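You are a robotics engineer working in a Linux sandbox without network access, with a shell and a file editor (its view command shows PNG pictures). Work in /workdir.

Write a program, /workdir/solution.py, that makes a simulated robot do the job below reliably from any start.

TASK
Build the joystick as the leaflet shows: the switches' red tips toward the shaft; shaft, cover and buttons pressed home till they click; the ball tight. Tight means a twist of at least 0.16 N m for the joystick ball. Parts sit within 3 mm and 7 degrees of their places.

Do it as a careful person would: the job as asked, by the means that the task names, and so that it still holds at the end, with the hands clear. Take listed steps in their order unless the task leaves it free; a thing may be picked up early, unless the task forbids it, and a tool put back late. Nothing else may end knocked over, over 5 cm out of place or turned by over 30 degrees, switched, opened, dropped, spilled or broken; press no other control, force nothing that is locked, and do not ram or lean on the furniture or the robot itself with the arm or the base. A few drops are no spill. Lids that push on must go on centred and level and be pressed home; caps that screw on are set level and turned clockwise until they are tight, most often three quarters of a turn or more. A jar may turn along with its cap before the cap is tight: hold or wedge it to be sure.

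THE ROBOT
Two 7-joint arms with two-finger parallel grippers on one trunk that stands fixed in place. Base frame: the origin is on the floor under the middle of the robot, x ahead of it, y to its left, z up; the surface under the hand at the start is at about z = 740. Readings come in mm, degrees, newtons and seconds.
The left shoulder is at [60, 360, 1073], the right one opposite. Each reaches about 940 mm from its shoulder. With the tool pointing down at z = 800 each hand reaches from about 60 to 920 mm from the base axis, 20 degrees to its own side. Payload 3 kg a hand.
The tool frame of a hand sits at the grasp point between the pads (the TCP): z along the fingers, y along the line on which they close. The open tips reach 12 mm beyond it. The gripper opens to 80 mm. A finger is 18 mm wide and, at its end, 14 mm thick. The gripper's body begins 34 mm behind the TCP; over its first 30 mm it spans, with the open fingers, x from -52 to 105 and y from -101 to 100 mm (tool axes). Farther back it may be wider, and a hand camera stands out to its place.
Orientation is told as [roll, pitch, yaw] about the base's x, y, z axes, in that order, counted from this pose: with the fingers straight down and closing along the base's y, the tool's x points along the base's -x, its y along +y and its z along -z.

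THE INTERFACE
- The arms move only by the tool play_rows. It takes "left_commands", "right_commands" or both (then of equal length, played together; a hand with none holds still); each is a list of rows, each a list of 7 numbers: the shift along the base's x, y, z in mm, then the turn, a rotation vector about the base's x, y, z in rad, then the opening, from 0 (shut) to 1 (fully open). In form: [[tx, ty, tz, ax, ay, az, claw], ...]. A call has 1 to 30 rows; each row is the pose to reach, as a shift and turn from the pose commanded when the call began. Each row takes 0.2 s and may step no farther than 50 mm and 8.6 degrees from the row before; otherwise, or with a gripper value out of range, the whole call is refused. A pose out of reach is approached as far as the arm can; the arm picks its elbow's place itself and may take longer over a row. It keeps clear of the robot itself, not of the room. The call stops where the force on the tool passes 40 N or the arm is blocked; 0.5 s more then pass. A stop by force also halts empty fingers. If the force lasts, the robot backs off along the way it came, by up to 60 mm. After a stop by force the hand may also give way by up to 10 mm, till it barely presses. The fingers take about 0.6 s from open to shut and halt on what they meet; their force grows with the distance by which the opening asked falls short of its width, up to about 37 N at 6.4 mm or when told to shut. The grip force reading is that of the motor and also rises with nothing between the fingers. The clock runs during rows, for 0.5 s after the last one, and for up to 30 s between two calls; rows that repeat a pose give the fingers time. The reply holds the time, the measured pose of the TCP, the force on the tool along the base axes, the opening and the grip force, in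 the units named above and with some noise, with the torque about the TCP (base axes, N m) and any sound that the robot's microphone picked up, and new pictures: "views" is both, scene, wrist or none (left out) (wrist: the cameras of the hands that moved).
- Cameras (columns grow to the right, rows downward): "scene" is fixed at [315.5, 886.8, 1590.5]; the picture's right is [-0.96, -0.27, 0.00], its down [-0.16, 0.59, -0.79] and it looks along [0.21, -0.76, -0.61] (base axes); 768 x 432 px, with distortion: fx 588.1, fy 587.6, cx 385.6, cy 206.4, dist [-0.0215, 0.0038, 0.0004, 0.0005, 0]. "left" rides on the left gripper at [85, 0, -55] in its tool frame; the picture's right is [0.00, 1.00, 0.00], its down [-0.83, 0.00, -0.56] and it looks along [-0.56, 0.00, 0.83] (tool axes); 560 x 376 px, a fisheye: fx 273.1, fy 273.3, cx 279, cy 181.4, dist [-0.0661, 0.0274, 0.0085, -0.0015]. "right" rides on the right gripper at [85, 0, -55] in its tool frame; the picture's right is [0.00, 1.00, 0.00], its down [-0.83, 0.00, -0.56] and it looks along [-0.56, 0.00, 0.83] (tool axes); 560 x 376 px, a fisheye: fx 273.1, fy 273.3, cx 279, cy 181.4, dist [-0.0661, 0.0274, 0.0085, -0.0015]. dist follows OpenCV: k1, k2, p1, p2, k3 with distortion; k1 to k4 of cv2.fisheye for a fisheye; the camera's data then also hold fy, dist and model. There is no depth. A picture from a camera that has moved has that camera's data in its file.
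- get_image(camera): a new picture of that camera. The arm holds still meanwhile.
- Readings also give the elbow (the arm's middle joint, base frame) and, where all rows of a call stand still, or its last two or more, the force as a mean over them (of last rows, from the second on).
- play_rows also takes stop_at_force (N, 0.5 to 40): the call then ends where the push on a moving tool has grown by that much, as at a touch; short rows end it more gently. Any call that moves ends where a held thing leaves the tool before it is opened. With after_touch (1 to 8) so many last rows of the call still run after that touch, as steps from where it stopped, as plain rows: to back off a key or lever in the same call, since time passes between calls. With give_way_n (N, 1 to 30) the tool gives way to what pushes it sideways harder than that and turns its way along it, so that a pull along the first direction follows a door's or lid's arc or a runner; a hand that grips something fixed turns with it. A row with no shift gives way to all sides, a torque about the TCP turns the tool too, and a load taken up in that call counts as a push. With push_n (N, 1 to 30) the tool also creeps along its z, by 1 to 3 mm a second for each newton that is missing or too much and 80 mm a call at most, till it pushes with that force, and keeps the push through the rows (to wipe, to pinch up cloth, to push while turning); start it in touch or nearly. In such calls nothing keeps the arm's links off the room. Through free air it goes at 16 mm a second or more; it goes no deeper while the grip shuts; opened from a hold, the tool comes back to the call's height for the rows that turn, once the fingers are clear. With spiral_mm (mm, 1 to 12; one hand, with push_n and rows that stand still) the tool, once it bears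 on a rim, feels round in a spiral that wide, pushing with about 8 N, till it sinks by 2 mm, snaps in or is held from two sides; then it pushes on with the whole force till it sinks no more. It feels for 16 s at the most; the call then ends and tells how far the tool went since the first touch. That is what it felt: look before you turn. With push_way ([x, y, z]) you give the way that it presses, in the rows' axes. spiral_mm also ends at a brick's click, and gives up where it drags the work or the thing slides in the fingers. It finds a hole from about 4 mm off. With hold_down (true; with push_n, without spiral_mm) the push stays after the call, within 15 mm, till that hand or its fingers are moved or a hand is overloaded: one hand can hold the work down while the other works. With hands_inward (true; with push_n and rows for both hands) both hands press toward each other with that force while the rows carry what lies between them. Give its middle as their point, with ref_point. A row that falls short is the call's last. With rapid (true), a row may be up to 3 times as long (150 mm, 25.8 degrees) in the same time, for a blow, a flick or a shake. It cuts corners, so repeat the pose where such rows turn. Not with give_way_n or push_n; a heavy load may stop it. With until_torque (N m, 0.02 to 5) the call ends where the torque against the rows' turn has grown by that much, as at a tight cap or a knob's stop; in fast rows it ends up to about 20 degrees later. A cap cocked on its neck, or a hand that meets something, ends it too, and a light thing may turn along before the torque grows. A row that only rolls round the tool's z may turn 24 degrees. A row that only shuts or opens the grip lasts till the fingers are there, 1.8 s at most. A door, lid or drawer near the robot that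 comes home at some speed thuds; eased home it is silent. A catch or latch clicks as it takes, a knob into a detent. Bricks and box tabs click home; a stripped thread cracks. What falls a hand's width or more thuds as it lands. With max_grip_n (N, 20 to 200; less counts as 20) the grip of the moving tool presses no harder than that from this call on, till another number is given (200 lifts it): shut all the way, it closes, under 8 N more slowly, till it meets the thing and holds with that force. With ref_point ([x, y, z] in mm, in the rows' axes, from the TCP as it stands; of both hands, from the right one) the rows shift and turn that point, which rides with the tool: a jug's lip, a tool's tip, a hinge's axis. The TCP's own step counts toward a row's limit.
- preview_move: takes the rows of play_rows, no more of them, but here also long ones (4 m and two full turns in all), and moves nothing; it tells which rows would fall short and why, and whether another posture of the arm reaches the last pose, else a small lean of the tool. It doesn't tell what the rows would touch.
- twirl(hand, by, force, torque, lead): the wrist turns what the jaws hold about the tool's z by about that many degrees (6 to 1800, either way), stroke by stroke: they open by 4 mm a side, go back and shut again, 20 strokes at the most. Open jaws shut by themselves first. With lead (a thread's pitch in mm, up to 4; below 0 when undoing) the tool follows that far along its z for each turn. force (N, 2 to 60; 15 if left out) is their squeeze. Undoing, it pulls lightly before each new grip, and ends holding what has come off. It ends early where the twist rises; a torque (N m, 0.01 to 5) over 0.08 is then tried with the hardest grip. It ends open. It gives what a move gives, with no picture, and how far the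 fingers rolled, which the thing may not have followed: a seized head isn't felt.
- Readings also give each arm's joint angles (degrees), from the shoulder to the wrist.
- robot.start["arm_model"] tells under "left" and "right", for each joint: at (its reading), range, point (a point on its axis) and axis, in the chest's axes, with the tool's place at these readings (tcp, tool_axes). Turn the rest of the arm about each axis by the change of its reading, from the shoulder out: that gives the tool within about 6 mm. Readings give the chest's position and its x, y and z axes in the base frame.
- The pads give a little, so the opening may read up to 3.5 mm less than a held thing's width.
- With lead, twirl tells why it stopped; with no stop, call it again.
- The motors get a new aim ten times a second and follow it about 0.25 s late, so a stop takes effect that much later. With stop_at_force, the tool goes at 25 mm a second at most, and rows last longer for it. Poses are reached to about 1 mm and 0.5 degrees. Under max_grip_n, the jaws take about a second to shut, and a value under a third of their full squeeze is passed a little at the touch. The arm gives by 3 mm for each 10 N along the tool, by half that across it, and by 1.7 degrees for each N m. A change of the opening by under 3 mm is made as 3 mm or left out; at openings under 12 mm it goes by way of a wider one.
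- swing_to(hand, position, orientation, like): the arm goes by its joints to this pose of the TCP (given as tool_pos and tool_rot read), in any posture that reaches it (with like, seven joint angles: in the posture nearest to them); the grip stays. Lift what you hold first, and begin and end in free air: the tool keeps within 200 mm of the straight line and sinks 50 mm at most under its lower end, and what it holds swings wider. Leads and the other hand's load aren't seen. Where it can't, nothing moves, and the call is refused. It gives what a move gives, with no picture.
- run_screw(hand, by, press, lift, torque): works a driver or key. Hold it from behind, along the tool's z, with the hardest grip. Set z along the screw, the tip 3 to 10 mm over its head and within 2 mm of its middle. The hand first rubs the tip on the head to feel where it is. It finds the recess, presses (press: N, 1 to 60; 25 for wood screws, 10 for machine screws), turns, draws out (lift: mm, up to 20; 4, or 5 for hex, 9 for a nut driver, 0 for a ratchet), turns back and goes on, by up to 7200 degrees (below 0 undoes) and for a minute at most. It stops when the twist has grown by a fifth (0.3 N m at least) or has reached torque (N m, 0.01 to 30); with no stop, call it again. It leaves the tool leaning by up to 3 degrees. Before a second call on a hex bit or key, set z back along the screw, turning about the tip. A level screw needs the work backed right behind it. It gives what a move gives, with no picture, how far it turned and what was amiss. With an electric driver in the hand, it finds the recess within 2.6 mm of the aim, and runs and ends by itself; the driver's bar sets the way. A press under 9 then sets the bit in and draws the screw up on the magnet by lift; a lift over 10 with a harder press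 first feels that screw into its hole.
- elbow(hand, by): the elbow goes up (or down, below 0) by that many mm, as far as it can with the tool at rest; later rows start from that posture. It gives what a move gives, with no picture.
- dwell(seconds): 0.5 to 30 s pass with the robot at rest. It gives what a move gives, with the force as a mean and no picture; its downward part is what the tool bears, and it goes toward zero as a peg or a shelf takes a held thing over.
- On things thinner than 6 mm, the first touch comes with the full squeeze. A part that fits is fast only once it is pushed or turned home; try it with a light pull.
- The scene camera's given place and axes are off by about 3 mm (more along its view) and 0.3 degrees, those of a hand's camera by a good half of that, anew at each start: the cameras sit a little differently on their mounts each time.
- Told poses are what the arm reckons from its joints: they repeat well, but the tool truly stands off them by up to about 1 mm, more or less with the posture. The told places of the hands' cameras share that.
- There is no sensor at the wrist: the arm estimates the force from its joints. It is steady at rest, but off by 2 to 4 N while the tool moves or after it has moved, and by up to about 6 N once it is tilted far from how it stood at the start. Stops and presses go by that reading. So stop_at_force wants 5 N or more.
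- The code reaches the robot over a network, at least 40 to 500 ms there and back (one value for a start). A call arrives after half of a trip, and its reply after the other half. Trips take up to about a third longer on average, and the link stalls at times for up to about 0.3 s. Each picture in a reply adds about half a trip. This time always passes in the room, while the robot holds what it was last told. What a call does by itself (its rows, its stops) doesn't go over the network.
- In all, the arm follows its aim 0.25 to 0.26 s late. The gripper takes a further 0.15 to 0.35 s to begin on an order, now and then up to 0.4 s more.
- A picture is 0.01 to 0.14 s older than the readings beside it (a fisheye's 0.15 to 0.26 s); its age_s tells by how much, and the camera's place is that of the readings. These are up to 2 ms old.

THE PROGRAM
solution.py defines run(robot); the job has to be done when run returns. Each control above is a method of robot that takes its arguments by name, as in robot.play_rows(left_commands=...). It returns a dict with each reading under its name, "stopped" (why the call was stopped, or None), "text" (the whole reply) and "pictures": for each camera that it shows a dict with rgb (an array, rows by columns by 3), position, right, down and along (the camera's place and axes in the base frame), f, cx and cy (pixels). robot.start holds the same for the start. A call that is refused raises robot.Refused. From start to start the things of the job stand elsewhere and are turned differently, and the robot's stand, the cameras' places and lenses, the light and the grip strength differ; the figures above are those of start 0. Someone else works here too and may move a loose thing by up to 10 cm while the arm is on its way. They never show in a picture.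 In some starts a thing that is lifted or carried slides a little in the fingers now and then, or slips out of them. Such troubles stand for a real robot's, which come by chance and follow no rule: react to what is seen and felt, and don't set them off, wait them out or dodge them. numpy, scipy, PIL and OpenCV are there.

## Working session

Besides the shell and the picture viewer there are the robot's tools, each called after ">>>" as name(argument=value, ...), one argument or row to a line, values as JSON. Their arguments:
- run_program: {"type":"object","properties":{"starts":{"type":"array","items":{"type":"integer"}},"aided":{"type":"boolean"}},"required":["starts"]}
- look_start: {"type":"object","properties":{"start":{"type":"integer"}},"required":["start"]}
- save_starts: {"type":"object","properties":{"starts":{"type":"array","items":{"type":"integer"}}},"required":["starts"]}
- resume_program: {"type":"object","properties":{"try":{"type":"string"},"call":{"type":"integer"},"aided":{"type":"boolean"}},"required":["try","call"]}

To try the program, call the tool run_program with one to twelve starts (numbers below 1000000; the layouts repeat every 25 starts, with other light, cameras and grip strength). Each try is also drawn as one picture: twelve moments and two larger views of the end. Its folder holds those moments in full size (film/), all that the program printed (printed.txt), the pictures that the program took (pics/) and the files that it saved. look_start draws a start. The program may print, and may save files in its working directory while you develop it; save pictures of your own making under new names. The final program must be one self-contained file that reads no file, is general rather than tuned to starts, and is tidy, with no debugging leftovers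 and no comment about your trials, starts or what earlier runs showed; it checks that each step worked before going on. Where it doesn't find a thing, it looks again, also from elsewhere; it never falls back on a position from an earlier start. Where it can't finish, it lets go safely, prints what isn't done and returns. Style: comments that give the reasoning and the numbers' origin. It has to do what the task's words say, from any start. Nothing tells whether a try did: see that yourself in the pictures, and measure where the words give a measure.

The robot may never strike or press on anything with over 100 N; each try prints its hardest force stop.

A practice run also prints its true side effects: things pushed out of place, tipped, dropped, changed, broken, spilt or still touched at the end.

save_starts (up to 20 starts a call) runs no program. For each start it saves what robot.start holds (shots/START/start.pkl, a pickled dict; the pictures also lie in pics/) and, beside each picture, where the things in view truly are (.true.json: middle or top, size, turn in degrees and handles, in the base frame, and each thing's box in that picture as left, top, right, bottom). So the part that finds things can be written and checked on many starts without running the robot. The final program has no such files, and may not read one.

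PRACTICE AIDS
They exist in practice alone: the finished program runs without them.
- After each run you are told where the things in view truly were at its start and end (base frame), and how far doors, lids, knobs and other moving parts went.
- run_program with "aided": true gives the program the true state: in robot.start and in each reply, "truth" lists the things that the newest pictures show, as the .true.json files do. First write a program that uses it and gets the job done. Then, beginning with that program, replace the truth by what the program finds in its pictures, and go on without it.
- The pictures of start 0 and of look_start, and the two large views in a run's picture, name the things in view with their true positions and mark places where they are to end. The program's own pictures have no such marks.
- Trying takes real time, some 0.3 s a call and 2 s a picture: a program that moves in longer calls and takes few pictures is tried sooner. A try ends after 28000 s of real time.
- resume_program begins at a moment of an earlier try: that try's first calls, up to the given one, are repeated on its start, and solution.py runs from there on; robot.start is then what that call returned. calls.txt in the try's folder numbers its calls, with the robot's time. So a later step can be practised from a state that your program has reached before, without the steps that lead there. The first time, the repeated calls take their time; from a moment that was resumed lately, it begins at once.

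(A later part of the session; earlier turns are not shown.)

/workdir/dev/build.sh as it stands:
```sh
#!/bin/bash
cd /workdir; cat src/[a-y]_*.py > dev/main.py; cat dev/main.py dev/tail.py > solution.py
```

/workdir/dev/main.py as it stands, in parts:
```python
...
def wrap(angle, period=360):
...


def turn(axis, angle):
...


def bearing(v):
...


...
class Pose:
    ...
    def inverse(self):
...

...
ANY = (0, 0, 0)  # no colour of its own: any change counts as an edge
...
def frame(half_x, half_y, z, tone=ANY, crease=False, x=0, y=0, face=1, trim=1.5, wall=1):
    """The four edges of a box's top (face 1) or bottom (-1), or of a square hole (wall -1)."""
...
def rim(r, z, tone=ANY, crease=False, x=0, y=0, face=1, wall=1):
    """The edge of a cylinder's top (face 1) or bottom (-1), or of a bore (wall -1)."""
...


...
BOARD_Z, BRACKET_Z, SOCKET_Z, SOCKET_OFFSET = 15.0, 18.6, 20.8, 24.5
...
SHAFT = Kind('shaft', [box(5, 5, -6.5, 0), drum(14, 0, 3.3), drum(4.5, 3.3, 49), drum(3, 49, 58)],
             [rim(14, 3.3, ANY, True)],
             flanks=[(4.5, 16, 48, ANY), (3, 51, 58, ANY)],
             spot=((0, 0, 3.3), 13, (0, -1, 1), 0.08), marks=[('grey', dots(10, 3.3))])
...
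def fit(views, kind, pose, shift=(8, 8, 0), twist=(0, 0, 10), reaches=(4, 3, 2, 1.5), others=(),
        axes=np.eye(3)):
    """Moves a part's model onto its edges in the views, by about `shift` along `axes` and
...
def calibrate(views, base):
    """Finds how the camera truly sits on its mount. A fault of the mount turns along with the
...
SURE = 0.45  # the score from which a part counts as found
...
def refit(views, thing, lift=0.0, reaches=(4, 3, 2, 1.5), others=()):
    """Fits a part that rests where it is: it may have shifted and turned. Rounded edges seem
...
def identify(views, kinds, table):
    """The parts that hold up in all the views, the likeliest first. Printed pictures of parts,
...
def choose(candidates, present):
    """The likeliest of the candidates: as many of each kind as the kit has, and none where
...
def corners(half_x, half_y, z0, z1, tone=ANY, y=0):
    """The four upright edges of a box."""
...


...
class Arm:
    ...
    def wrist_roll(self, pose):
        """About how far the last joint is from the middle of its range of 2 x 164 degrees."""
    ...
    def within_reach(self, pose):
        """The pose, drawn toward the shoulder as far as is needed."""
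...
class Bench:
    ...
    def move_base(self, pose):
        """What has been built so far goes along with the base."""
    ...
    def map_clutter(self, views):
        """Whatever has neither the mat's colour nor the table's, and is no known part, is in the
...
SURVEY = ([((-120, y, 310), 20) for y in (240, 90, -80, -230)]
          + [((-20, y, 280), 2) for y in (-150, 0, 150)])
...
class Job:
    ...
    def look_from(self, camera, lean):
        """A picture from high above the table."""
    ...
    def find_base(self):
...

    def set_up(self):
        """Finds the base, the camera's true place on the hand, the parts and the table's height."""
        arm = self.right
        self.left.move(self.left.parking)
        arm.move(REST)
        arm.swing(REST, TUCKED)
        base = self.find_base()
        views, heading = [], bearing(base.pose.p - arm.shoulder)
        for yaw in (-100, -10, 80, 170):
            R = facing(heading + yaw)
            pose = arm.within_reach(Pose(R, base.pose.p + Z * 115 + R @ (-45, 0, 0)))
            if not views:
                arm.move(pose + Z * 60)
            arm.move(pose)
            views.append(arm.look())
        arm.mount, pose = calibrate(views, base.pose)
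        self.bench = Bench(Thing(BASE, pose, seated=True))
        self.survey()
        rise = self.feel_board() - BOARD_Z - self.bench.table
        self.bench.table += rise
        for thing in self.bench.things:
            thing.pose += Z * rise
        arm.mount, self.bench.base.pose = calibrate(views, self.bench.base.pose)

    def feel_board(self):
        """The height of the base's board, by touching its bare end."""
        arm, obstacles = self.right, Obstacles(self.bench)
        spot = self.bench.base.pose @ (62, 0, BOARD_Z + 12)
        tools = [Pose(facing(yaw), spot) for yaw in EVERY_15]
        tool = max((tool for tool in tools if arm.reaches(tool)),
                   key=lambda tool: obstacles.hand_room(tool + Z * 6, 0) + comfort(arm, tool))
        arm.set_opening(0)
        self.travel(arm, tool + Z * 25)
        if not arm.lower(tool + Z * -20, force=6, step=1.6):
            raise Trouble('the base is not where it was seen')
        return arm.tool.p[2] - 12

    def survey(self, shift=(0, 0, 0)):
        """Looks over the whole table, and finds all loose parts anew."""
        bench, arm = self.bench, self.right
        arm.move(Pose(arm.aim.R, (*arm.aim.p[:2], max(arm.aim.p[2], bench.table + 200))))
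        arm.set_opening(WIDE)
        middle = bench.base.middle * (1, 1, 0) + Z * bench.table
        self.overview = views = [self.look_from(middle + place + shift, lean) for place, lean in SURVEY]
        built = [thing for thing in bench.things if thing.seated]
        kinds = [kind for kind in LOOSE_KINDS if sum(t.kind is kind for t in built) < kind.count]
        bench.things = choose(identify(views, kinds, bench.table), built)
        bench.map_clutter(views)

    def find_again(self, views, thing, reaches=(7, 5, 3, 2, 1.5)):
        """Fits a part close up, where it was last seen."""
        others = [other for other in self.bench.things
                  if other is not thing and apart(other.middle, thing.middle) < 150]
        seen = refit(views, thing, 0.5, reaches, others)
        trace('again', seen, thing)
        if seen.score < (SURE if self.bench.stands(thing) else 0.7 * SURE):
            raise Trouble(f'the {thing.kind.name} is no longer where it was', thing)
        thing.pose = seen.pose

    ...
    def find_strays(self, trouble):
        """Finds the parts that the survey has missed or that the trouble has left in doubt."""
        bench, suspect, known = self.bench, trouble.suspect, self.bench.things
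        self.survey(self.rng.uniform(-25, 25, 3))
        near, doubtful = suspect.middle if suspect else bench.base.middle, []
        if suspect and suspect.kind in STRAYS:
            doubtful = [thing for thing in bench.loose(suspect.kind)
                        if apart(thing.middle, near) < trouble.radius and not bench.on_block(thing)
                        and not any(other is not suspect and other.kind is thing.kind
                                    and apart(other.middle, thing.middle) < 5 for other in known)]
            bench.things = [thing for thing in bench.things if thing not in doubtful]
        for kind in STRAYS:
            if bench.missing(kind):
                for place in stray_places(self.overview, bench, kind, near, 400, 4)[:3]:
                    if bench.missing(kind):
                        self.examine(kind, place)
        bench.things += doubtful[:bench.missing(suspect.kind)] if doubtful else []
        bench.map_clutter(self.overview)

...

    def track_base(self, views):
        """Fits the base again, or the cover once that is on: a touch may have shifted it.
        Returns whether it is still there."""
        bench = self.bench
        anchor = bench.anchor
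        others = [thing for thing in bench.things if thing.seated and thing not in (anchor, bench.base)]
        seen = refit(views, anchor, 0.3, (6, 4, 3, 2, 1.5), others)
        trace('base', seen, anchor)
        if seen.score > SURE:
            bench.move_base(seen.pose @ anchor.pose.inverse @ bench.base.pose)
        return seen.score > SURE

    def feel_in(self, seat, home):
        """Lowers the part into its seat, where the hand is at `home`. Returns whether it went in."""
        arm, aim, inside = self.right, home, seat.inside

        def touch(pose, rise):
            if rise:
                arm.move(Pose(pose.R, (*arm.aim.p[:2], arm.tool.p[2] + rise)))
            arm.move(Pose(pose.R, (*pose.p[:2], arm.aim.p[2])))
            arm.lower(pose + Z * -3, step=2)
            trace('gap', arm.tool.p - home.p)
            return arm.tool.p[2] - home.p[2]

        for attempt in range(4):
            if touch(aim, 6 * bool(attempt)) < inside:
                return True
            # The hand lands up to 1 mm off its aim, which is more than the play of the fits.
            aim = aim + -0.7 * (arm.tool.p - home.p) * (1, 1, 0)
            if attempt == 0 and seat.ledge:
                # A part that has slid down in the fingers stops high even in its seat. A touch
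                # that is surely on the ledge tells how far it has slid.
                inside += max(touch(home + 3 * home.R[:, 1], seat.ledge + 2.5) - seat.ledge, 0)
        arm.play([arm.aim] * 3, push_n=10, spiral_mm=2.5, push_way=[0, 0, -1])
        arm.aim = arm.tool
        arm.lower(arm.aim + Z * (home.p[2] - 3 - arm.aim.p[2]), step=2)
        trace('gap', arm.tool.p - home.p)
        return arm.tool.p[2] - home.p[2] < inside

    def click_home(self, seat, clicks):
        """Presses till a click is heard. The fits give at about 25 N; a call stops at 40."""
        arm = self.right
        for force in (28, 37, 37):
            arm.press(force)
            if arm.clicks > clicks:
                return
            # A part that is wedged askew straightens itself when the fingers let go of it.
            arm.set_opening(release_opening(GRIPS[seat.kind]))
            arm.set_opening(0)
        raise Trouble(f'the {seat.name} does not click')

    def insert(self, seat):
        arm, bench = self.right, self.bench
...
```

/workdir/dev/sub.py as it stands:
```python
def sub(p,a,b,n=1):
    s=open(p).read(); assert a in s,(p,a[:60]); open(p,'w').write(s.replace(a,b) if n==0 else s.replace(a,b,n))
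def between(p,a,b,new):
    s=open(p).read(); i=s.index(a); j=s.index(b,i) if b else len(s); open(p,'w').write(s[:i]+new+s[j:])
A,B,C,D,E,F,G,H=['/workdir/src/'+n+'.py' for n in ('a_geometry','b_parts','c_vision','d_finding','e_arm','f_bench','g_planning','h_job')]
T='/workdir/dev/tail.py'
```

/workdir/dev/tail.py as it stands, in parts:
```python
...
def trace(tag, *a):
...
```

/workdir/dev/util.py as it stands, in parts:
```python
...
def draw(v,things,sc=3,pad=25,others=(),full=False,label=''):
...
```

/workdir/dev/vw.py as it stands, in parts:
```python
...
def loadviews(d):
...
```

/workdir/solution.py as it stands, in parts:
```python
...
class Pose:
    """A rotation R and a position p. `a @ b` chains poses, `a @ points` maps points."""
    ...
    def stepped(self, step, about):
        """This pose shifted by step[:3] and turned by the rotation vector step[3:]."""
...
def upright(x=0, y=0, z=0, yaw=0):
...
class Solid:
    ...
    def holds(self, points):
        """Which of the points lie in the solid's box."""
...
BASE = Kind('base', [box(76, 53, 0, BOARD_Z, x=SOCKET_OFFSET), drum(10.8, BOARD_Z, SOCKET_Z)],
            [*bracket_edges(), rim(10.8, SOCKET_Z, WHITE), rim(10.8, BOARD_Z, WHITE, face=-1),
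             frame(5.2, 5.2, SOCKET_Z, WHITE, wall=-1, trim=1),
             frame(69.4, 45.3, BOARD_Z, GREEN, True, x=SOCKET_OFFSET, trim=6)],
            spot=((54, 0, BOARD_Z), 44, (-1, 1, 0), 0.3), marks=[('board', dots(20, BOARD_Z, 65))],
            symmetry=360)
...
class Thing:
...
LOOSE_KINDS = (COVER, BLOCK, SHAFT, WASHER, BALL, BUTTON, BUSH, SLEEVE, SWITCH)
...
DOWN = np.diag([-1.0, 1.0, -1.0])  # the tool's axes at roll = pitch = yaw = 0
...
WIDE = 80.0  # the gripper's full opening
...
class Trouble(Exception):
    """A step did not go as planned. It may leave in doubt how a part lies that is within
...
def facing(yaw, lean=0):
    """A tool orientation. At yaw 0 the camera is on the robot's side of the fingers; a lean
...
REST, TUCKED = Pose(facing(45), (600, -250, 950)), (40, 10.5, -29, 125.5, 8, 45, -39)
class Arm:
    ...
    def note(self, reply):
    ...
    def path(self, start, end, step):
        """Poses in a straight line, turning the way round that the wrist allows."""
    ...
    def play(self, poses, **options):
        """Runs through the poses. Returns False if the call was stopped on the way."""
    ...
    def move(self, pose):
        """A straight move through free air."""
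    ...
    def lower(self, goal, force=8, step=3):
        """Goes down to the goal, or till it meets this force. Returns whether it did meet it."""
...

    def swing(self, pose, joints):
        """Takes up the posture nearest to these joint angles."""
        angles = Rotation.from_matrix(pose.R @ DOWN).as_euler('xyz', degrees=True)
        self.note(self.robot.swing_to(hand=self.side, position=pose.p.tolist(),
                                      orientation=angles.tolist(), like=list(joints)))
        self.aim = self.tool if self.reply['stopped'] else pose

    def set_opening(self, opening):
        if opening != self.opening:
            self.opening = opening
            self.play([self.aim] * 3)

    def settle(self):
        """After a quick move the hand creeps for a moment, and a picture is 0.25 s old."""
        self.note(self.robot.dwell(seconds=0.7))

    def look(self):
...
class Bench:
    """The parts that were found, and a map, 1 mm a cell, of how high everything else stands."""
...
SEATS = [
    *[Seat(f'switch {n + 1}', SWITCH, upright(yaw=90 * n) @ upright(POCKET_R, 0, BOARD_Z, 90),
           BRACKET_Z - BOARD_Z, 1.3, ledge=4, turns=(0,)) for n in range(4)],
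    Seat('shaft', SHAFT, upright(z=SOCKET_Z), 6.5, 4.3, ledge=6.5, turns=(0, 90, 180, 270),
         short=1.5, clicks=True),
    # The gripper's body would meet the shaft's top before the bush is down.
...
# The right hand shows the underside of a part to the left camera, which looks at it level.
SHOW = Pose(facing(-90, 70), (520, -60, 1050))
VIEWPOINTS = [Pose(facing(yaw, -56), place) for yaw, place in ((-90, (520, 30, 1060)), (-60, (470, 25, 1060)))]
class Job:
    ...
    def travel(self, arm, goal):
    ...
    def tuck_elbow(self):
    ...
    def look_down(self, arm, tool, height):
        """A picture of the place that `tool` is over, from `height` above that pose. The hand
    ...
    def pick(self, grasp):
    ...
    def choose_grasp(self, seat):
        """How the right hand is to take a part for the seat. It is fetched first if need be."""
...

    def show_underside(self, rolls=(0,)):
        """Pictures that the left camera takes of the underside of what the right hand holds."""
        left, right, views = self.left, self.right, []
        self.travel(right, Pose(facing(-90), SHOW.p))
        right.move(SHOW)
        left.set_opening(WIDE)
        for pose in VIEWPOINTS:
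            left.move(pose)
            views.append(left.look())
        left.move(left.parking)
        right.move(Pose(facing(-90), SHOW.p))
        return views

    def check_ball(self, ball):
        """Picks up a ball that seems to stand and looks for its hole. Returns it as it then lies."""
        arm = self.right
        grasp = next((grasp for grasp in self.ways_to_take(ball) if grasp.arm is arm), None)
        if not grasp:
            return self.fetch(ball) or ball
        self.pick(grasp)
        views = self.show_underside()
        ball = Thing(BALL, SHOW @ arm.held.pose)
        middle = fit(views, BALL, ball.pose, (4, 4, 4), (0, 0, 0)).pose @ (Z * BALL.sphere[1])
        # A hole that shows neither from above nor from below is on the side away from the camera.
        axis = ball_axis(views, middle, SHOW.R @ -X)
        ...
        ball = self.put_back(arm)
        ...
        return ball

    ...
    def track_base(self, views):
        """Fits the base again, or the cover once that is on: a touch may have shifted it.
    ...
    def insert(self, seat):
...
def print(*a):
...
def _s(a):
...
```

```bash
cd /workdir; cat >> dev/exp.py <<'E'
def _restore(robot, d, n):
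    s = pickle.load(open(f'/workdir/runs/{d}/views.pkl', 'rb'))[1][n]
    K = {k.name: k for k in (*LOOSE_KINDS, BASE)}
    job = Job(robot); T = [Thing(K[k], Pose(R, p), 1, seated) for k, R, p, seated in s['things']]
    b = job.bench = Bench(T[0]); b.things = T; b.table = s['table']; b.corner = s['corner']
    b.clutter = np.kron(s['clutter'].astype(np.float32), np.ones((2, 2), np.float32)); b.mat = np.kron(s['mat'], np.ones((2, 2), bool))
    job.right.mount = Pose(*s['mount']); job.done = SEATS[:[x.name for x in SEATS].index(s['seat'])]
    for a in (job.left, job.right): a.opening = a.width
    return job
E
python3 - <<'E'
import sys; sys.path.insert(0,'/workdir/dev')
from sub import *
between(E,'    def swing(self','    def set_opening','''    def swing(self, pose, joints):
        """Takes up the posture nearest to these joint angles. Returns whether there was a way."""
        angles = Rotation.from_matrix(pose.R @ DOWN).as_euler('xyz', degrees=True)
        for _ in range(2):
            try:
                self.note(self.robot.swing_to(hand=self.side, position=pose.p.tolist(),
                                              orientation=angles.tolist(), like=list(joints)))
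            except self.robot.Refused:
                self.note(self.robot.elbow(hand=self.side, by=100))
                continue
            self.aim = self.tool if self.reply['stopped'] else pose
            return not self.reply['stopped']
        return False

''')
sub(H,"SHOW = Pose(facing(-90, 70), (520, -60, 1050))","SHOW, SHOWING = Pose(facing(-90, 70), (520, -60, 1050)), (134, 0, -116, 135, 87, 63, 49)")
between(H,'    def show_underside','    def check_ball','''    def show_underside(self):
        """Pictures that the left camera takes of the underside of what the right hand holds."""
        left, right, views = self.left, self.right, []
        self.tuck_elbow()
        if not right.swing(SHOW, SHOWING):
            raise Trouble('the right hand can not be turned to the left camera')
        left.set_opening(WIDE)
        for pose in VIEWPOINTS:
            left.move(pose)
            views.append(left.look())
        left.move(left.parking)
        right.swing(REST, TUCKED)
        return views

''')
E
dev/build.sh; cat dev/exp.py >> solution.py; cat >> solution.py <<'E'
def _run(robot):
    job = _restore(robot, '026_start5', 168); arm, bench = job.right, job.bench; seat = SEATS[4]
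    job.tuck_elbow(); grasp = job.choose_grasp(seat)
    def tool(h, yaw=0):
        held = arm.held.pose if arm.held else grasp.hand.inverse
        return bench.base.pose @ seat.pose @ upright(z=h, yaw=grasp.turn + yaw) @ held.inverse
    views = [job.look_down(arm, tool(0), 60)]; job.track_base(views); job.pick(grasp)
    i = len(_views); job.show_underside(); print('SHOWN', i, len(_views))
    _state.setdefault('saves', {})['show'] = (i, arm.held.pose.R, arm.held.pose.p)
    job.travel(arm, tool(16)); views.append(arm.look()); job.track_base(views)
    for yaw in (45, 30, 20, 14, 9, 5, -9, -14, -20):
        arm.move(tool(11, yaw)); arm.lower(tool(-3, yaw), step=2)
        print('yaw', yaw, _s(arm.tool.p - tool(0, yaw).p), arm.reply['right_moment'])
        arm.move(tool(11, yaw))
    arm.move(tool(11, 40)); arm.lower(tool(-3, 40), step=2)
    for k in range(14):
        arm.play([arm.aim.stepped(np.r_[0, 0, 0, -Z * np.radians(a)], arm.aim.p) for a in (2, 4)], push_n=6)
        arm.aim = Pose(arm.aim.R, (*arm.aim.p[:2], arm.tool.p[2]))
        print('roll', 40 - 4 * (k + 1), _s(arm.tool.p - tool(0).p), arm.reply['right_moment'], arm.reply['right_contact_force'])
        if arm.tool.p[2] - tool(0).p[2] < 3.5: break
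    arm.move(arm.aim + Z * 15); views = [arm.look()]; job.track_base(views)
E
```

```text
(no output)
```

>>> resume_program(
  try="026_start5",
  call=168,
  aided=true,
)

```text
start 5: the program ran to its end; ended at 279 s after 23 calls; force stops 0; side effects: stick shaft is still touched; picture: runs/029_start5/film.png
truly, at the start (base frame, mm): micro switch middle [740.0, -508.0, 745.0], turned -44.0 degrees; micro switch middle [525.0, -157.0, 745.0], turned 131.0 degrees; micro switch middle [523.0, -261.0, 745.0], turned -98.0 degrees; micro switch middle [440.0, -233.0, 745.0], turned 143.0 degrees; centring bush middle [446.0, -422.0, 747.0], turned 138.0 degrees; dust washer middle [695.0, -422.0, 752.0], turned -94.0 degrees; shaft sleeve middle [637.0, -538.0, 746.0], turned 43.0 degrees; joystick shaft middle [699.0, -359.0, 777.0], turned -94.0 degrees; joystick cover middle [598.0, 48.0, 763.0], turned -178.0 degrees; fire button middle [671.0, -102.0, 754.0], turned 35.0 degrees; fire button middle [577.0, -103.0, 754.0], turned 99.0 degrees; joystick ball middle [738.0, -238.0, 756.0], turned 36.0 degrees; blue adapter middle [600.0, 175.0, 748.0], turned -98.0 degrees; joystick base middle [630.0, -230.0, 750.0], turned -90.0 degrees
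truly, at the end (base frame, mm): micro switch middle [604.0, -206.0, 760.0], turned -90.0 degrees; micro switch middle [630.0, -181.0, 760.0], turned -180.0 degrees; micro switch middle [630.0, -231.0, 760.0], turned 0.0 degrees; micro switch middle [656.0, -205.0, 760.0], turned 90.0 degrees; centring bush middle [446.0, -422.0, 747.0], turned 138.0 degrees; dust washer middle [695.0, -422.0, 752.0], turned -94.0 degrees; shaft sleeve middle [637.0, -538.0, 746.0], turned 43.0 degrees; joystick shaft middle [599.0, -250.0, 943.0], turned -49.0 degrees; joystick cover middle [598.0, 48.0, 763.0], turned -178.0 degrees; fire button middle [671.0, -102.0, 754.0], turned 35.0 degrees; fire button middle [577.0, -103.0, 754.0], turned 99.0 degrees; joystick ball middle [738.0, -238.0, 756.0], turned 36.0 degrees; joystick base middle [630.0, -230.0, 750.0], turned -90.0 degrees; parts block middle [697.0, -391.0, 745.0], turned -94.0 degrees; leaflet middle [884.0, -322.0, 873.0], turned -92.0 degrees; white kit box inner wall middle [463.0, 360.0, 741.0], turned to 0.0 degrees (shut 90.0, open 0.0)
truly, parts that move: white kit box inner wall turns from 90 (shut) to 0 (open) degrees: 0 at the start, 0 to 0 on the way, 0 at the end; white kit box wall top turns from 90 (shut) to 0 (open) degrees: -0 at the start, -0 to -0 on the way, -0 at the end; white kit box front wall turns from 90 (shut) to 0 (open) degrees: -0 at the start, -0 to -0 on the way, -0 at the end; white kit box left front ear turns from 90 (shut) to 0 (open) degrees: -0 at the start, -0 to -0 on the way, -0 at the end; white kit box right side turns from 90 (shut) to 0 (open) degrees: 0 at the start, 0 to 0 on the way, 0 at the end

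clock 279 real 38 cpu 1
```

```bash
cd /workdir; cat runs/029_start5/log.txt | cut -c1-200; tail -6 runs/029_start5/calls.log | cut -c1-330
```

```text
 257 v0 base base(630.1,-205.3,740.4 y-89.8 t0.0 s0.78) d [-0.35, 0.05, 0.0] [0.0, 0.0, 0.2]
 262 v1 again shaft(699.6,-358.9,751.4 y0.0 t0.0 s0.84) d [0.15, -0.01, 0.0] [0.0, 0.0, 0.0]
 264 v2 again shaft(699.7,-358.8,751.4 y0.0 t0.0 s0.77) d [0.1, 0.05, 0.0] [0.0, 0.0, 0.0]
 264 v2 again block(699.3,-358.8,740.4 y-94.5 t0.0 s0.83) d [-0.04, 0.06, 0.0] [0.0, 0.0, -0.6]
Traceback (most recent call last):
  File "solution.py", line 2068, in run
    try: _run(_Spy(robot))
         ~~~~^^^^^^^^^^^^^
  File "solution.py", line 2137, in _run
    i = len(_views); job.show_underside(); print('SHOWN', i, len(_views))
                     ~~~~~~~~~~~~~~~~~~^^
  File "solution.py", line 1774, in show_underside
    raise Trouble('the right hand can not be turned to the left camera')
<run_path>.Trouble: the right hand can not be turned to the left camera

clock 279 real 38 cpu 1
16 play_rows r 271.5 [699.2, -358.8, 815.7] [-0.2, -0.1, 0.1] 8.4 [-0.3, -0.8, -1.0] [0.2, -0.14, 0.12] E [311.0, -281.1, 1266.0] [25.7, 40.4, -27.1, 105.5, 26.7, 40.4, -16.6] {} None []
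17 play_rows r 274.1 [599.8, -250.5, 816.2] [0.0, -0.2, 45.0] 8.4 [-0.2, -0.8, 0.6] [0.28, -0.22, 0.08] E [254.0, -269.9, 1319.0] [32.3, 27.0, -19.5, 126.3, 18.2, 29.2, -46.3] {} None []
18 play_rows r 276.4 [599.8, -250.5, 949.5] [0.0, -0.2, 45.0] 8.4 [0.2, -0.5, 0.1] [0.29, -0.21, -0.13] E [186.1, -311.1, 1369.7] [35.8, 10.4, -24.6, 125.7, 6.3, 44.8, -38.0] {} None []
19 swing_to r 277.3 [599.8, -249.6, 949.8] [0.0, -0.2, 45.0] 8.4 [0.4, 0.5, -0.9] [0.21, -0.13, -0.11] E [185.1, -306.0, 1370.0] [40.7, 10.9, -29.6, 125.7, 7.8, 45.0, -39.0] {'hand': 'right', 'position': [600.0, -250.0, 950.0], 'orientation': [0.0, 0.0, 45.00000000000001], 'like': [40, 10.5, -29, 125.5, 8, 45, -39]} None []
20 elbow r 278.2 [599.8, -249.9, 949.7] [0.0, -0.2, 45.0] 8.4 [0.5, 0.4, -0.9] [0.22, -0.12, -0.1] E [185.1, -306.0, 1370.0] [40.7, 10.9, -29.6, 125.7, 7.8, 45.0, -39.0] {'hand': 'right', 'by': 100} None []
21 elbow r 279.2 [599.8, -249.9, 949.7] [0.0, -0.2, 45.0] 8.4 [0.6, 0.3, -0.9] [0.23, -0.1, -0.1] E [185.1, -306.0, 1370.0] [40.7, 10.9, -29.6, 125.7, 7.8, 45.0, -39.0] {'hand': 'right', 'by': 100} None []
```

```bash
cd /workdir; dev/build.sh; cat dev/exp.py >> solution.py; cat >> solution.py <<'E'
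def _run(robot):
    for pos, rot, like in [((520,-60,1050),(0,70,-90),SHOWING), ((520,-60,1050),(0,70,-90),None), ((520,-60,1050),(0,0,0),None), ((520,-60,1050),(0,30,-90),None), ((520,-60,1050),(0,70,-90),SHOWING), ((600,-250,950),(0,0,45),TUCKED)]:
        k = dict(hand='right', position=list(pos), orientation=list(rot))
        if like: k['like'] = list(like)
        try: r = robot.swing_to(**k); print('ok', pos, rot, r['right_joint angles'], r['right_elbow'], r['left_tool_pos'])
        except robot.Refused as e: print('refused', pos, rot, e)
E
```

```text
(no output)
```

>>> resume_program(
  try="029_start5",
  call=187,
)

```text
start 5: the program ran to its end; ended at 290 s after 6 calls; force stops 0; side effects: stick shaft is still touched; picture: runs/030_start5/film.png
truly, at the start (base frame, mm): micro switch middle [740.0, -508.0, 745.0], turned -44.0 degrees; micro switch middle [525.0, -157.0, 745.0], turned 131.0 degrees; micro switch middle [523.0, -261.0, 745.0], turned -98.0 degrees; micro switch middle [440.0, -233.0, 745.0], turned 143.0 degrees; centring bush middle [446.0, -422.0, 747.0], turned 138.0 degrees; dust washer middle [695.0, -422.0, 752.0], turned -94.0 degrees; shaft sleeve middle [637.0, -538.0, 746.0], turned 43.0 degrees; joystick shaft middle [699.0, -359.0, 777.0], turned -94.0 degrees; joystick cover middle [598.0, 48.0, 763.0], turned -178.0 degrees; fire button middle [671.0, -102.0, 754.0], turned 35.0 degrees; fire button middle [577.0, -103.0, 754.0], turned 99.0 degrees; joystick ball middle [738.0, -238.0, 756.0], turned 36.0 degrees; blue adapter middle [600.0, 175.0, 748.0], turned -98.0 degrees; joystick base middle [630.0, -230.0, 750.0], turned -90.0 degrees
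truly, at the end (base frame, mm): micro switch middle [604.0, -206.0, 760.0], turned -90.0 degrees; micro switch middle [630.0, -181.0, 760.0], turned -180.0 degrees; micro switch middle [630.0, -231.0, 760.0], turned 0.0 degrees; micro switch middle [656.0, -205.0, 760.0], turned 90.0 degrees; centring bush middle [446.0, -422.0, 747.0], turned 138.0 degrees; dust washer middle [695.0, -422.0, 752.0], turned -94.0 degrees; shaft sleeve middle [637.0, -538.0, 746.0], turned 43.0 degrees; joystick shaft middle [599.0, -250.0, 923.0], turned -47.0 degrees; joystick cover middle [598.0, 48.0, 763.0], turned -178.0 degrees; fire button middle [671.0, -102.0, 754.0], turned 35.0 degrees; fire button middle [577.0, -103.0, 754.0], turned 99.0 degrees; joystick ball middle [738.0, -238.0, 756.0], turned 36.0 degrees; joystick base middle [630.0, -230.0, 750.0], turned -90.0 degrees; parts block middle [697.0, -391.0, 745.0], turned -94.0 degrees; leaflet middle [884.0, -322.0, 873.0], turned -92.0 degrees; white kit box inner wall middle [463.0, 360.0, 741.0], turned to 0.0 degrees (shut 90.0, open 0.0)
truly, parts that move: white kit box inner wall turns from 90 (shut) to 0 (open) degrees: 0 at the start, 0 to 0 on the way, 0 at the end; white kit box wall top turns from 90 (shut) to 0 (open) degrees: -0 at the start, -0 to -0 on the way, -0 at the end; white kit box front wall turns from 90 (shut) to 0 (open) degrees: -0 at the start, -0 to -0 on the way, -0 at the end
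ok (600, -250, 950) (0, 0, 45) [39.4, 10.9, -28.3, 125.4, 7.2, 45.4, -38.6] [186.0, -307.0, 1370.1] [339.4, 399.8, 1055.0]
clock 290 real 22 cpu 0
```

```bash
cd /workdir; cat runs/030_start5/log.txt | cut -c1-250; tail -5 runs/029_start5/calls.txt
```

```text
refused (520, -60, 1050) (0, 70, -90) it found no way there; nothing moved
ok (520, -60, 1050) (0, 70, -90) [20.7, 0.3, -3.2, 134.7, 87.2, 64.1, 48.7] [139.8, -335.1, 1389.0] [339.5, 400.0, 1054.9]
ok (520, -60, 1050) (0, 0, 0) [29.5, 1.6, 3.7, 119.7, -0.2, 58.9, 33.4] [137.1, -309.9, 1387.1] [339.4, 399.8, 1055.0]
ok (520, -60, 1050) (0, 30, -90) [-7.7, -4.1, 34.7, 130.0, 41.4, 46.6, 89.6] [111.1, -319.0, 1393.0] [339.4, 399.9, 1055.0]
refused (520, -60, 1050) (0, 70, -90) it found no way there; nothing moved
ok (600, -250, 950) (0, 0, 45) [39.4, 10.9, -28.3, 125.4, 7.2, 45.4, -38.6] [186.0, -307.0, 1370.1] [339.4, 399.8, 1055.0]
clock 290 real 22 cpu 0
185 274.1 s play_rows
186 276.4 s play_rows
187 277.3 s swing_to
188 278.2 s elbow
189 279.2 s elbow
```

```bash
cd /workdir; python3 - <<'E'
import sys; sys.path.insert(0,'/workdir/dev')
from sub import *
sub(H,"(134, 0, -116, 135, 87, 63, 49)","(21, 0, -3, 135, 87, 64, 49)")
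E
dev/build.sh; cat dev/exp.py >> solution.py; sed -n '/^def _run(robot):/,$p' runs/029_start5/solution.py >> solution.py; tail -22 solution.py | head -3
```

```text
    return job
def _run(robot):
    job = _restore(robot, '026_start5', 168); arm, bench = job.right, job.bench; seat = SEATS[4]
```

>>> resume_program(
  try="026_start5",
  call=168,
)

```text
start 5: the program ran to its end; ended at 353 s after 74 calls; force stops 0; side effects: stick shaft is still touched; picture: runs/031_start5/film.png
truly, at the start (base frame, mm): micro switch middle [740.0, -508.0, 745.0], turned -44.0 degrees; micro switch middle [525.0, -157.0, 745.0], turned 131.0 degrees; micro switch middle [523.0, -261.0, 745.0], turned -98.0 degrees; micro switch middle [440.0, -233.0, 745.0], turned 143.0 degrees; centring bush middle [446.0, -422.0, 747.0], turned 138.0 degrees; dust washer middle [695.0, -422.0, 752.0], turned -94.0 degrees; shaft sleeve middle [637.0, -538.0, 746.0], turned 43.0 degrees; joystick shaft middle [699.0, -359.0, 777.0], turned -94.0 degrees; joystick cover middle [598.0, 48.0, 763.0], turned -178.0 degrees; fire button middle [671.0, -102.0, 754.0], turned 35.0 degrees; fire button middle [577.0, -103.0, 754.0], turned 99.0 degrees; joystick ball middle [738.0, -238.0, 756.0], turned 36.0 degrees; blue adapter middle [600.0, 175.0, 748.0], turned -98.0 degrees; joystick base middle [630.0, -230.0, 750.0], turned -90.0 degrees
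truly, at the end (base frame, mm): micro switch middle [604.0, -206.0, 760.0], turned -90.0 degrees; micro switch middle [630.0, -181.0, 760.0], turned -180.0 degrees; micro switch middle [630.0, -231.0, 760.0], turned 0.0 degrees; micro switch middle [656.0, -205.0, 760.0], turned 90.0 degrees; centring bush middle [446.0, -422.0, 747.0], turned 138.0 degrees; dust washer middle [695.0, -422.0, 752.0], turned -94.0 degrees; joystick shaft middle [630.0, -206.0, 803.0], turned 1.0 degrees; joystick cover middle [598.0, 48.0, 763.0], turned -178.0 degrees; fire button middle [671.0, -102.0, 754.0], turned 35.0 degrees; fire button middle [577.0, -103.0, 754.0], turned 99.0 degrees; joystick ball middle [738.0, -238.0, 756.0], turned 36.0 degrees; joystick base middle [630.0, -230.0, 750.0], turned -90.0 degrees; parts block middle [697.0, -391.0, 745.0], turned -94.0 degrees; leaflet middle [884.0, -322.0, 873.0], turned -92.0 degrees; screw tin middle [695.0, 175.0, 750.0], turned -70.0 degrees; white kit box middle [608.0, 360.0, 741.0], turned -90.0 degrees
truly, parts that move: white kit box inner wall turns from 90 (shut) to 0 (open) degrees: 0 at the start, 0 to 0 on the way, 0 at the end; white kit box wall top turns from 90 (shut) to 0 (open) degrees: -0 at the start, -0 to -0 on the way, -0 at the end; white kit box front wall turns from 90 (shut) to 0 (open) degrees: -0 at the start, -0 to -0 on the way, -0 at the end; white kit box right front ear turns from 90 (shut) to 0 (open) degrees: -0 at the start, -0 to -0 on the way, -0 at the end; white kit box right side turns from 90 (shut) to 0 (open) degrees: 0 at the start, 0 to 0 on the way, 0 at the end; white kit box right back ear turns from 90 (shut) to 0 (open) degrees: 0 at the start, 0 to 0 on the way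, 0 at the end
 353 v6 base base(630.1,-204.3,740.4 y-90.3 t0.0 s0.71) d [-0.43, 1.18, 0.0] [0.0, 0.0, -0.4]
clock 353 real 143 cpu 2
```

```bash
cd /workdir; cat runs/031_start5/log.txt | cut -c1-250; python3 dev/vw.py runs/031_start5 m.png 1 3f 4f
```

```text
 257 v0 base base(630.2,-205.5,740.4 y-89.8 t0.0 s0.75) d [-0.3, -0.18, 0.0] [0.0, 0.0, 0.2]
 262 v1 again shaft(699.8,-359.1,751.4 y0.0 t0.0 s0.84) d [0.28, -0.21, 0.0] [0.0, 0.0, 0.0]
 264 v2 again shaft(699.8,-359.0,751.4 y0.0 t0.0 s0.86) d [0.06, 0.1, 0.0] [0.0, 0.0, 0.0]
 264 v2 again block(699.3,-359.0,740.4 y-94.4 t0.0 s0.84) d [0.05, -0.16, 0.0] [0.0, 0.0, -0.5]
SHOWN 3 5
 302 v5 base base(630.4,-205.5,740.4 y-89.9 t0.0 s0.70) d [0.18, 0.09, 0.0] [0.0, 0.0, -0.1]
yaw 45 [-0.22, 0.32, 6.3] [0.01, -0.18, 0.0]
yaw 30 [-0.07, -0.08, 6.4] [0.13, -0.05, 0.05]
yaw 20 [0.45, 0.22, 6.3] [0.1, -0.18, 0.07]
yaw 14 [0.17, 0.31, 5.8] [0.22, -0.17, 0.03]
yaw 9 [0.28, -0.2, 5.8] [-0.01, -0.02, -0.05]
yaw 5 [-0.21, -0.2, 4.5] [-0.03, 0.21, 0.08]
yaw -9 [0.03, 0.17, 5.0] [-0.05, -0.25, 0.05]
yaw -14 [0.24, -0.24, 5.6] [-0.15, -0.08, -0.09]
yaw -20 [0.15, 0.15, 6.0] [0.08, 0.05, -0.06]
roll 36 [0.51, 0.49, 6.8] [0.02, 0.15, 0.25] [0.3, 0.9, 5.0]
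roll 32 [0.51, 0.49, 6.7] [0.22, 0.03, 0.19] [1.3, 0.2, 4.2]
roll 28 [0.81, 0.69, 6.7] [0.08, -0.02, 0.17] [-0.6, -0.5, 7.8]
roll 24 [0.51, 0.59, 6.7] [0.05, -0.27, 0.02] [1.4, 1.3, 2.7]
roll 20 [0.81, 0.79, 6.7] [0.14, 0.07, 0.14] [0.1, 1.1, 7.8]
roll 16 [0.91, 1.09, 6.8] [0.14, -0.05, 0.29] [1.6, 0.1, 2.4]
roll 12 [1.11, 1.29, 6.8] [0.03, -0.17, 0.13] [0.9, 0.9, 5.9]
roll 8 [1.41, 1.29, 6.8] [-0.12, -0.19, 0.24] [-0.5, 0.8, 5.9]
roll 4 [-0.29, 0.09, 4.2] [-0.03, 0.05, 0.05] [-0.9, 0.4, 1.9]
roll 0 [0.21, 0.19, 2.4] [-0.13, 0.07, -0.02] [-1.7, 0.0, 2.4]
 353 v6 base base(630.1,-204.3,740.4 y-90.3 t0.0 s0.71) d [-0.43, 1.18, 0.0] [0.0, 0.0, -0.4]
clock 353 real 143 cpu 2
```

View /workdir/m.png

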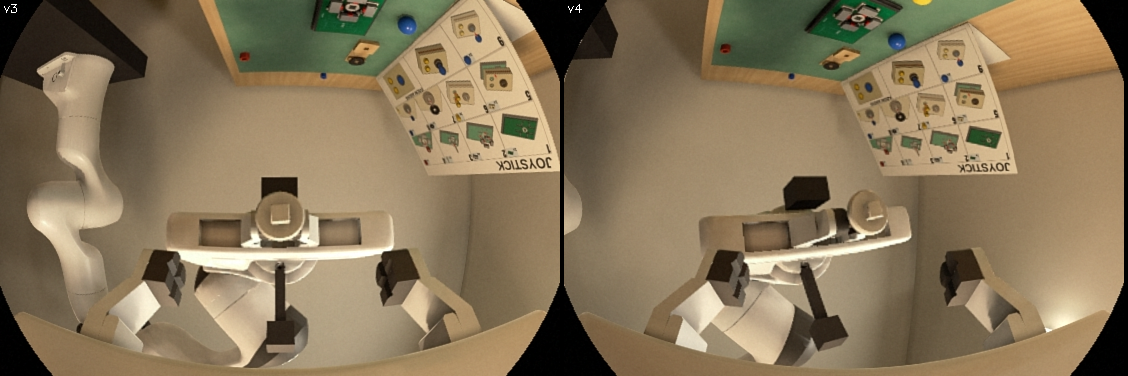

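```bash
cd /workdir; cat > dev/f1.py <<'E'
from vw import *
V,S=loadviews('runs/031_start5'); i,R,p=S['show']; views=V[i:i+2]; held=Pose(R,p)
FOOT=replace(SHAFT,edges=[frame(5,5,-6.5,ANY,True,face=-1,trim=1),corners(5,5,-6.5,0),rim(14,0,ANY,True,face=-1)],flanks=[],symmetry=90)
for off in (0,23,-40):
    guess=SHOW@held@upright(yaw=off)
    fs=[fit(views,FOOT,guess@upright(yaw=a),(4,4,2),(0,0,8),(5,3,2,1.5),axes=guess.R) for a in range(0,90,10)]
    print([('%.1f %.2f'%(wrap(((SHOW@held).inverse@f.pose).yaw,90),f.score)) for f in fs])
b=max(fs,key=lambda f:f.score); print(((SHOW@held).inverse@b.pose).p)
cv2.imwrite('m.png',np.hstack([draw(v,[b],5,12)[:330] for v in views]))
E
python3 dev/f1.py
```

```text
['-0.5 0.75', '2.4 0.71', '6.8 0.74', '9.0 0.76', '43.7 0.57', '-34.3 0.54', '-5.3 0.73', '-3.3 0.74', '-1.5 0.70']
['7.6 0.76', '17.3 0.65', '44.2 0.57', '-26.1 0.57', '-4.9 0.74', '-3.0 0.73', '-1.0 0.72', '0.1 0.70', '3.1 0.73']
['-31.2 0.59', '-5.2 0.67', '-3.2 0.71', '-1.5 0.76', '-0.5 0.75', '2.4 0.71', '6.8 0.74', '9.0 0.76', '43.7 0.57']
[-0.38770477 -1.77513165  0.22570102]
```

View /workdir/m.png

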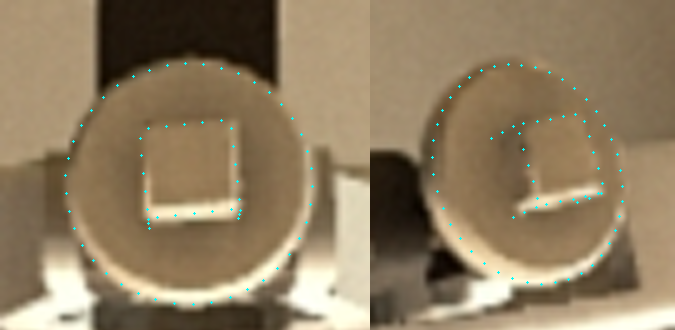

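```bash
cd /workdir; python3 - <<'E'
import re,glob,collections,numpy as np
S=collections.defaultdict(list)
for d in glob.glob('runs/023_*')+glob.glob('runs/026_*'):
    for l in open(d+'/log.txt'):
        m=re.match(r' \d+ v\d+ (base|seated|again) (\w+)\(.* s(\d\.\d\d)\) d \[(.*?)\] \[(.*?)\]',l)
        if m: dd=[float(x) for x in m[4].split(',')]; S[m[1],m[2]].append((float(m[3]),np.hypot(*dd[:2]),abs(float(m[5].split(',')[2])),d[5:]))
for k,v in sorted(S.items()):
    print(k,len(v),'scores',[x[0] for x in sorted(v)[:5]],'off',[round(float(x),1) for x in sorted((x[1] for x in v))[-4:]],'yaw',sorted(x[2] for x in v)[-2:])
E
grep -h "twirl\|note twist" runs/026_start{3,5,7,10}/log.txt | cut -c1-260; grep -h twirl runs/026_start{3,5}/calls.log | cut -c1-100
```

```text
('again', 'ball') 36 scores [0.52, 0.67, 0.67, 0.73, 0.75] off [1.4, 1.6, 1.7, 2.2] yaw [0.0, 0.0]
('again', 'block') 45 scores [0.7, 0.73, 0.75, 0.75, 0.77] off [1.0, 1.0, 1.0, 1.6] yaw [1.1, 1.1]
('again', 'bush') 48 scores [0.52, 0.56, 0.59, 0.62, 0.62] off [1.4, 1.5, 1.6, 1.8] yaw [0.0, 0.0]
('again', 'button') 93 scores [0.2, 0.54, 0.58, 0.61, 0.61] off [1.4, 1.6, 1.6, 6.6] yaw [0.0, 0.0]
('again', 'cover') 60 scores [0.0, 0.09, 0.21, 0.37, 0.38] off [1.4, 1.4, 1.6, 1.8] yaw [0.8, 4.1]
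('again', 'shaft') 44 scores [0.73, 0.73, 0.73, 0.73, 0.78] off [1.0, 1.0, 1.2, 1.4] yaw [0.0, 0.0]
('again', 'sleeve') 62 scores [0.53, 0.54, 0.63, 0.64, 0.67] off [1.5, 1.5, 1.5, 2.1] yaw [0.0, 0.0]
('again', 'switch') 228 scores [0.28, 0.3, 0.42, 0.47, 0.53] off [2.3, 2.7, 2.8, 3.1] yaw [1.9, 3.0]
('again', 'washer') 46 scores [0.7, 0.77, 0.78, 0.78, 0.78] off [1.2, 1.3, 1.3, 1.3] yaw [0.0, 0.0]
('base', 'base') 444 scores [0.51, 0.53, 0.56, 0.57, 0.57] off [2.9, 3.0, 3.6, 4.1] yaw [0.9, 1.0]
('base', 'cover') 271 scores [0.44, 0.46, 0.69, 0.69, 0.71] off [1.3, 1.6, 2.3, 2.6] yaw [5.6, 6.7]
('seated', 'ball') 17 scores [0.35, 0.38, 0.38, 0.4, 0.4] off [0.9, 1.3, 1.3, 2.1] yaw [0.0, 0.0]
('seated', 'bush') 21 scores [0.48, 0.54, 0.57, 0.58, 0.61] off [0.7, 0.7, 0.7, 0.8] yaw [0.0, 0.0]
('seated', 'button') 34 scores [0.79, 0.86, 0.88, 0.91, 0.91] off [0.7, 0.7, 0.8, 0.9] yaw [0.0, 0.0]
('seated', 'cover') 17 scores [0.72, 0.73, 0.77, 0.85, 0.85] off [0.1, 0.1, 0.1, 0.2] yaw [0.0, 0.0]
('seated', 'shaft') 21 scores [0.84, 0.86, 0.88, 0.89, 0.89] off [0.3, 0.3, 0.3, 0.4] yaw [0.0, 0.0]
('seated', 'sleeve') 16 scores [0.25, 0.63, 0.64, 0.64, 0.71] off [0.7, 0.8, 0.8, 1.2] yaw [0.0, 0.0]
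('seated', 'switch') 88 scores [0.5, 0.52, 0.52, 0.58, 0.64] off [0.8, 0.8, 0.9, 0.9] yaw [1.3, 1.5]
('seated', 'washer') 15 scores [0.47, 0.52, 0.57, 0.58, 0.58] off [0.8, 0.8, 0.9, 0.9] yaw [0.0, 0.0]
   #438 twirl  fingers rolled: 720.0 strokes: 6
   #439 twirl  fingers rolled: 720.0 strokes: 6
   #440 twirl the twist at the wrist rose to the torque asked for fingers rolled: 674.0 strokes: 7
 955 v74 note twist 0.27
   #449 twirl  fingers rolled: 720.0 strokes: 6
   #450 twirl  fingers rolled: 720.0 strokes: 6
   #451 twirl the twist at the wrist rose to the torque asked for fingers rolled: 674.0 strokes: 7
 848 v80 note twist 0.70
   #612 twirl  fingers rolled: 720.0 strokes: 5
   #613 twirl  fingers rolled: 720.0 strokes: 5
   #614 twirl  fingers rolled: 720.0 strokes: 5
   #615 twirl the twist at the wrist rose to the torque asked for fingers rolled: 1.0 strokes: 2
 1233 v91 note twist 0.54
   #444 twirl  fingers rolled: 720.0 strokes: 6
   #445 twirl  fingers rolled: 720.0 strokes: 5
   #446 twirl the twist at the wrist rose to the torque asked for fingers rolled: 673.0 strokes: 6
 953 v74 note twist 0.53
438 twirl r 824.3 [730.4, -255.9, 833.8] [-0.1, 0.0, 15.2] 51.5 [0.5, 0.9, -0.5] [-0.27, -0.15, -0.0
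439 twirl r 879.4 [730.4, -256.0, 832.7] [-0.3, -0.1, 14.9] 51.1 [-1.0, 0.5, -0.8] [-0.07, -0.23, 0.
440 twirl r 943.7 [730.3, -256.0, 830.3] [-0.4, -0.2, 14.3] 51.5 [-1.1, -0.6, 0.0] [-0.07, -0.23, 0.
449 twirl r 721.8 [629.8, -205.7, 834.2] [-0.4, 0.0, 14.7] 50.8 [-1.6, 0.0, -1.1] [-0.03, -0.31, 0.0
450 twirl r 776.2 [630.7, -205.7, 832.7] [-0.3, 0.3, 14.4] 50.8 [1.1, 0.6, -0.1] [0.02, -0.1, 0.04] 
451 twirl r 837.9 [630.1, -205.8, 830.9] [-0.7, 0.0, 14.3] 50.8 [0.9, -1.0, 0.9] [0.21, -0.14, 0.12]
```

```bash
cd /workdir; python3 - <<'E'
import sys; sys.path.insert(0,'/workdir/dev')
from sub import *
# set-up with retries and a check that the base stayed
between(H,'    def set_up(self)','    def feel_board','''    def set_up(self):
        """Finds the base, the camera's true place on the hand, the parts and the table's height."""
        arm = self.right
        self.left.move(self.left.parking)
        arm.move(REST)
        arm.swing(REST, TUCKED)
        arm.set_opening(WIDE)
        base = self.find_base()
        views, heading = [], bearing(base.pose.p - arm.shoulder)
        for yaw in (-100, -10, 80, 170):
            R = facing(heading + yaw)
            pose = arm.within_reach(Pose(R, base.pose.p + Z * 115 + R @ (-45, 0, 0)))
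            if not views:
                arm.move(pose + Z * 60)
            arm.move(pose)
            views.append(arm.look())
        arm.mount, pose = calibrate(views, base.pose)
        self.bench = bench = Bench(Thing(BASE, pose, seated=True))
        for attempt in range(3):
            self.survey(elsewhere=attempt > 0)
            if not any(map(bench.missing, LOOSE_KINDS)):
                break
        rise = self.feel_board() - BOARD_Z - bench.table
        bench.table += rise
        for thing in bench.things:
            thing.pose += Z * rise
        arm.mount, bench.base.pose = calibrate(views, bench.base.pose)
        self.travel(arm, arm.aim + Z * 90)
        arm.set_opening(WIDE)
        self.track_base([arm.look()])

''')
between(H,'    def survey(self','    def find_again','''    def survey(self, elsewhere):
        """Looks over the whole table, and finds the joystick and all loose parts anew."""
        bench, arm, anchor = self.bench, self.right, self.bench.anchor
        arm.move(Pose(arm.aim.R, (*arm.aim.p[:2], max(arm.aim.p[2], bench.table + 200))))
        arm.set_opening(WIDE)
        middle = bench.base.middle * (1, 1, 0) + Z * bench.table + self.rng.uniform(-25, 25, 3) * elsewhere
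        self.overview = views = [self.look_from(middle + place, lean) for place, lean in SURVEY]
        if refit(views, anchor, reaches=(2, 1.5)).score < SURE:
            for found in identify(views, [anchor.kind], anchor.pose.p[2])[:1]:
                bench.move_base(found.pose @ anchor.pose.inverse @ bench.base.pose)
        built = [thing for thing in bench.things if thing.seated]
        kinds = [kind for kind in LOOSE_KINDS if sum(t.kind is kind for t in built) < kind.count]
        bench.things = choose(identify(views, kinds, bench.table), built)
        bench.map_clutter(views)

''')
sub(H,"self.survey(self.rng.uniform(-25, 25, 3))","self.survey(elsewhere=True)")
between(H,'    def track_base','    def feel_in','''    def track_base(self, views):
        """Fits the base again, or the cover once that is on: a touch may have shifted it."""
        bench, anchor = self.bench, self.bench.anchor
        others = [t for t in bench.things if t.seated and t not in (anchor, bench.base)]
        seen = refit(views, anchor, 0.3, (6, 4, 3, 2, 1.5), others)
        trace('base', seen, anchor)
        if seen.score < 0.7 * SURE:
            raise Trouble('the base is no longer where it was')
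        bench.move_base(seen.pose @ anchor.pose.inverse @ bench.base.pose)

''')
between(H,'    def feel_in','    def click_home','''    def feel_in(self, seat, home):
        """Lowers the part into its seat, where the hand is at `home`. Returns whether it's in."""
        arm, aim, inside = self.right, home, seat.inside

        def touch(pose, rise):
            if rise:
                arm.move(Pose(pose.R, (*arm.aim.p[:2], arm.tool.p[2] + rise)))
            arm.move(Pose(pose.R, (*pose.p[:2], arm.aim.p[2])))
            arm.lower(pose + Z * -3, step=2)
            trace('gap', arm.tool.p - home.p)
            return arm.tool.p[2] - home.p[2]

        for attempt in range(4):
            if touch(aim, 6 * bool(attempt)) < inside - 0.8 * (seat.kind is SHAFT):
                return True
            # The hand lands up to 1 mm off its aim, which is more than the play of the fits.
            aim = aim + -0.7 * (arm.tool.p - home.p) * (1, 1, 0)
            if attempt == 0 and seat.ledge:
                # A part that has slid down in the fingers stops high even in its seat. A touch
                # that is surely on the ledge tells how far it has slid.
                inside += max(touch(home + 3 * home.R[:, 1], seat.ledge + 2.5) - seat.ledge, 0)
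        if seat.kind is SHAFT:
            # Unless the shaft comes from the block, its square foot may stand any way round.
            # Turned under a light push, it sinks in within a quarter turn.
            step = np.r_[0, 0, 0, np.radians(-3 if arm.wrist_roll(home) > 0 else 3)]
            for n in range(1, 33):
                pose = home.stepped(n * np.r_[0, 0, step], self.bench.base.pose.p)
                arm.play([Pose(pose.R, (*pose.p[:2], arm.aim.p[2]))] * 2, push_n=6, push_way=[0, 0, -1])
                arm.aim = Pose(arm.aim.R, (*arm.aim.p[:2], arm.tool.p[2]))
                trace('gap', arm.tool.p - home.p)
                if arm.tool.p[2] - home.p[2] < inside - 0.8:
                    return True
            return False
        arm.play([arm.aim] * 3, push_n=10, spiral_mm=2.5, push_way=[0, 0, -1])
        arm.aim = arm.tool
        arm.lower(arm.aim + Z * (home.p[2] - 3 - arm.aim.p[2]), step=2)
        trace('gap', arm.tool.p - home.p)
        return arm.tool.p[2] - home.p[2] < inside

''')
E
grep -n "Seat('shaft'" -A2 src/g_planning.py
```

```text
70:    Seat('shaft', SHAFT, upright(z=SOCKET_Z), 6.5, 4.3, ledge=6.5, turns=(0, 90, 180, 270),
71-         short=1.5, clicks=True),
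72-    # The gripper's body would meet the shaft's top before the bush is down.
```

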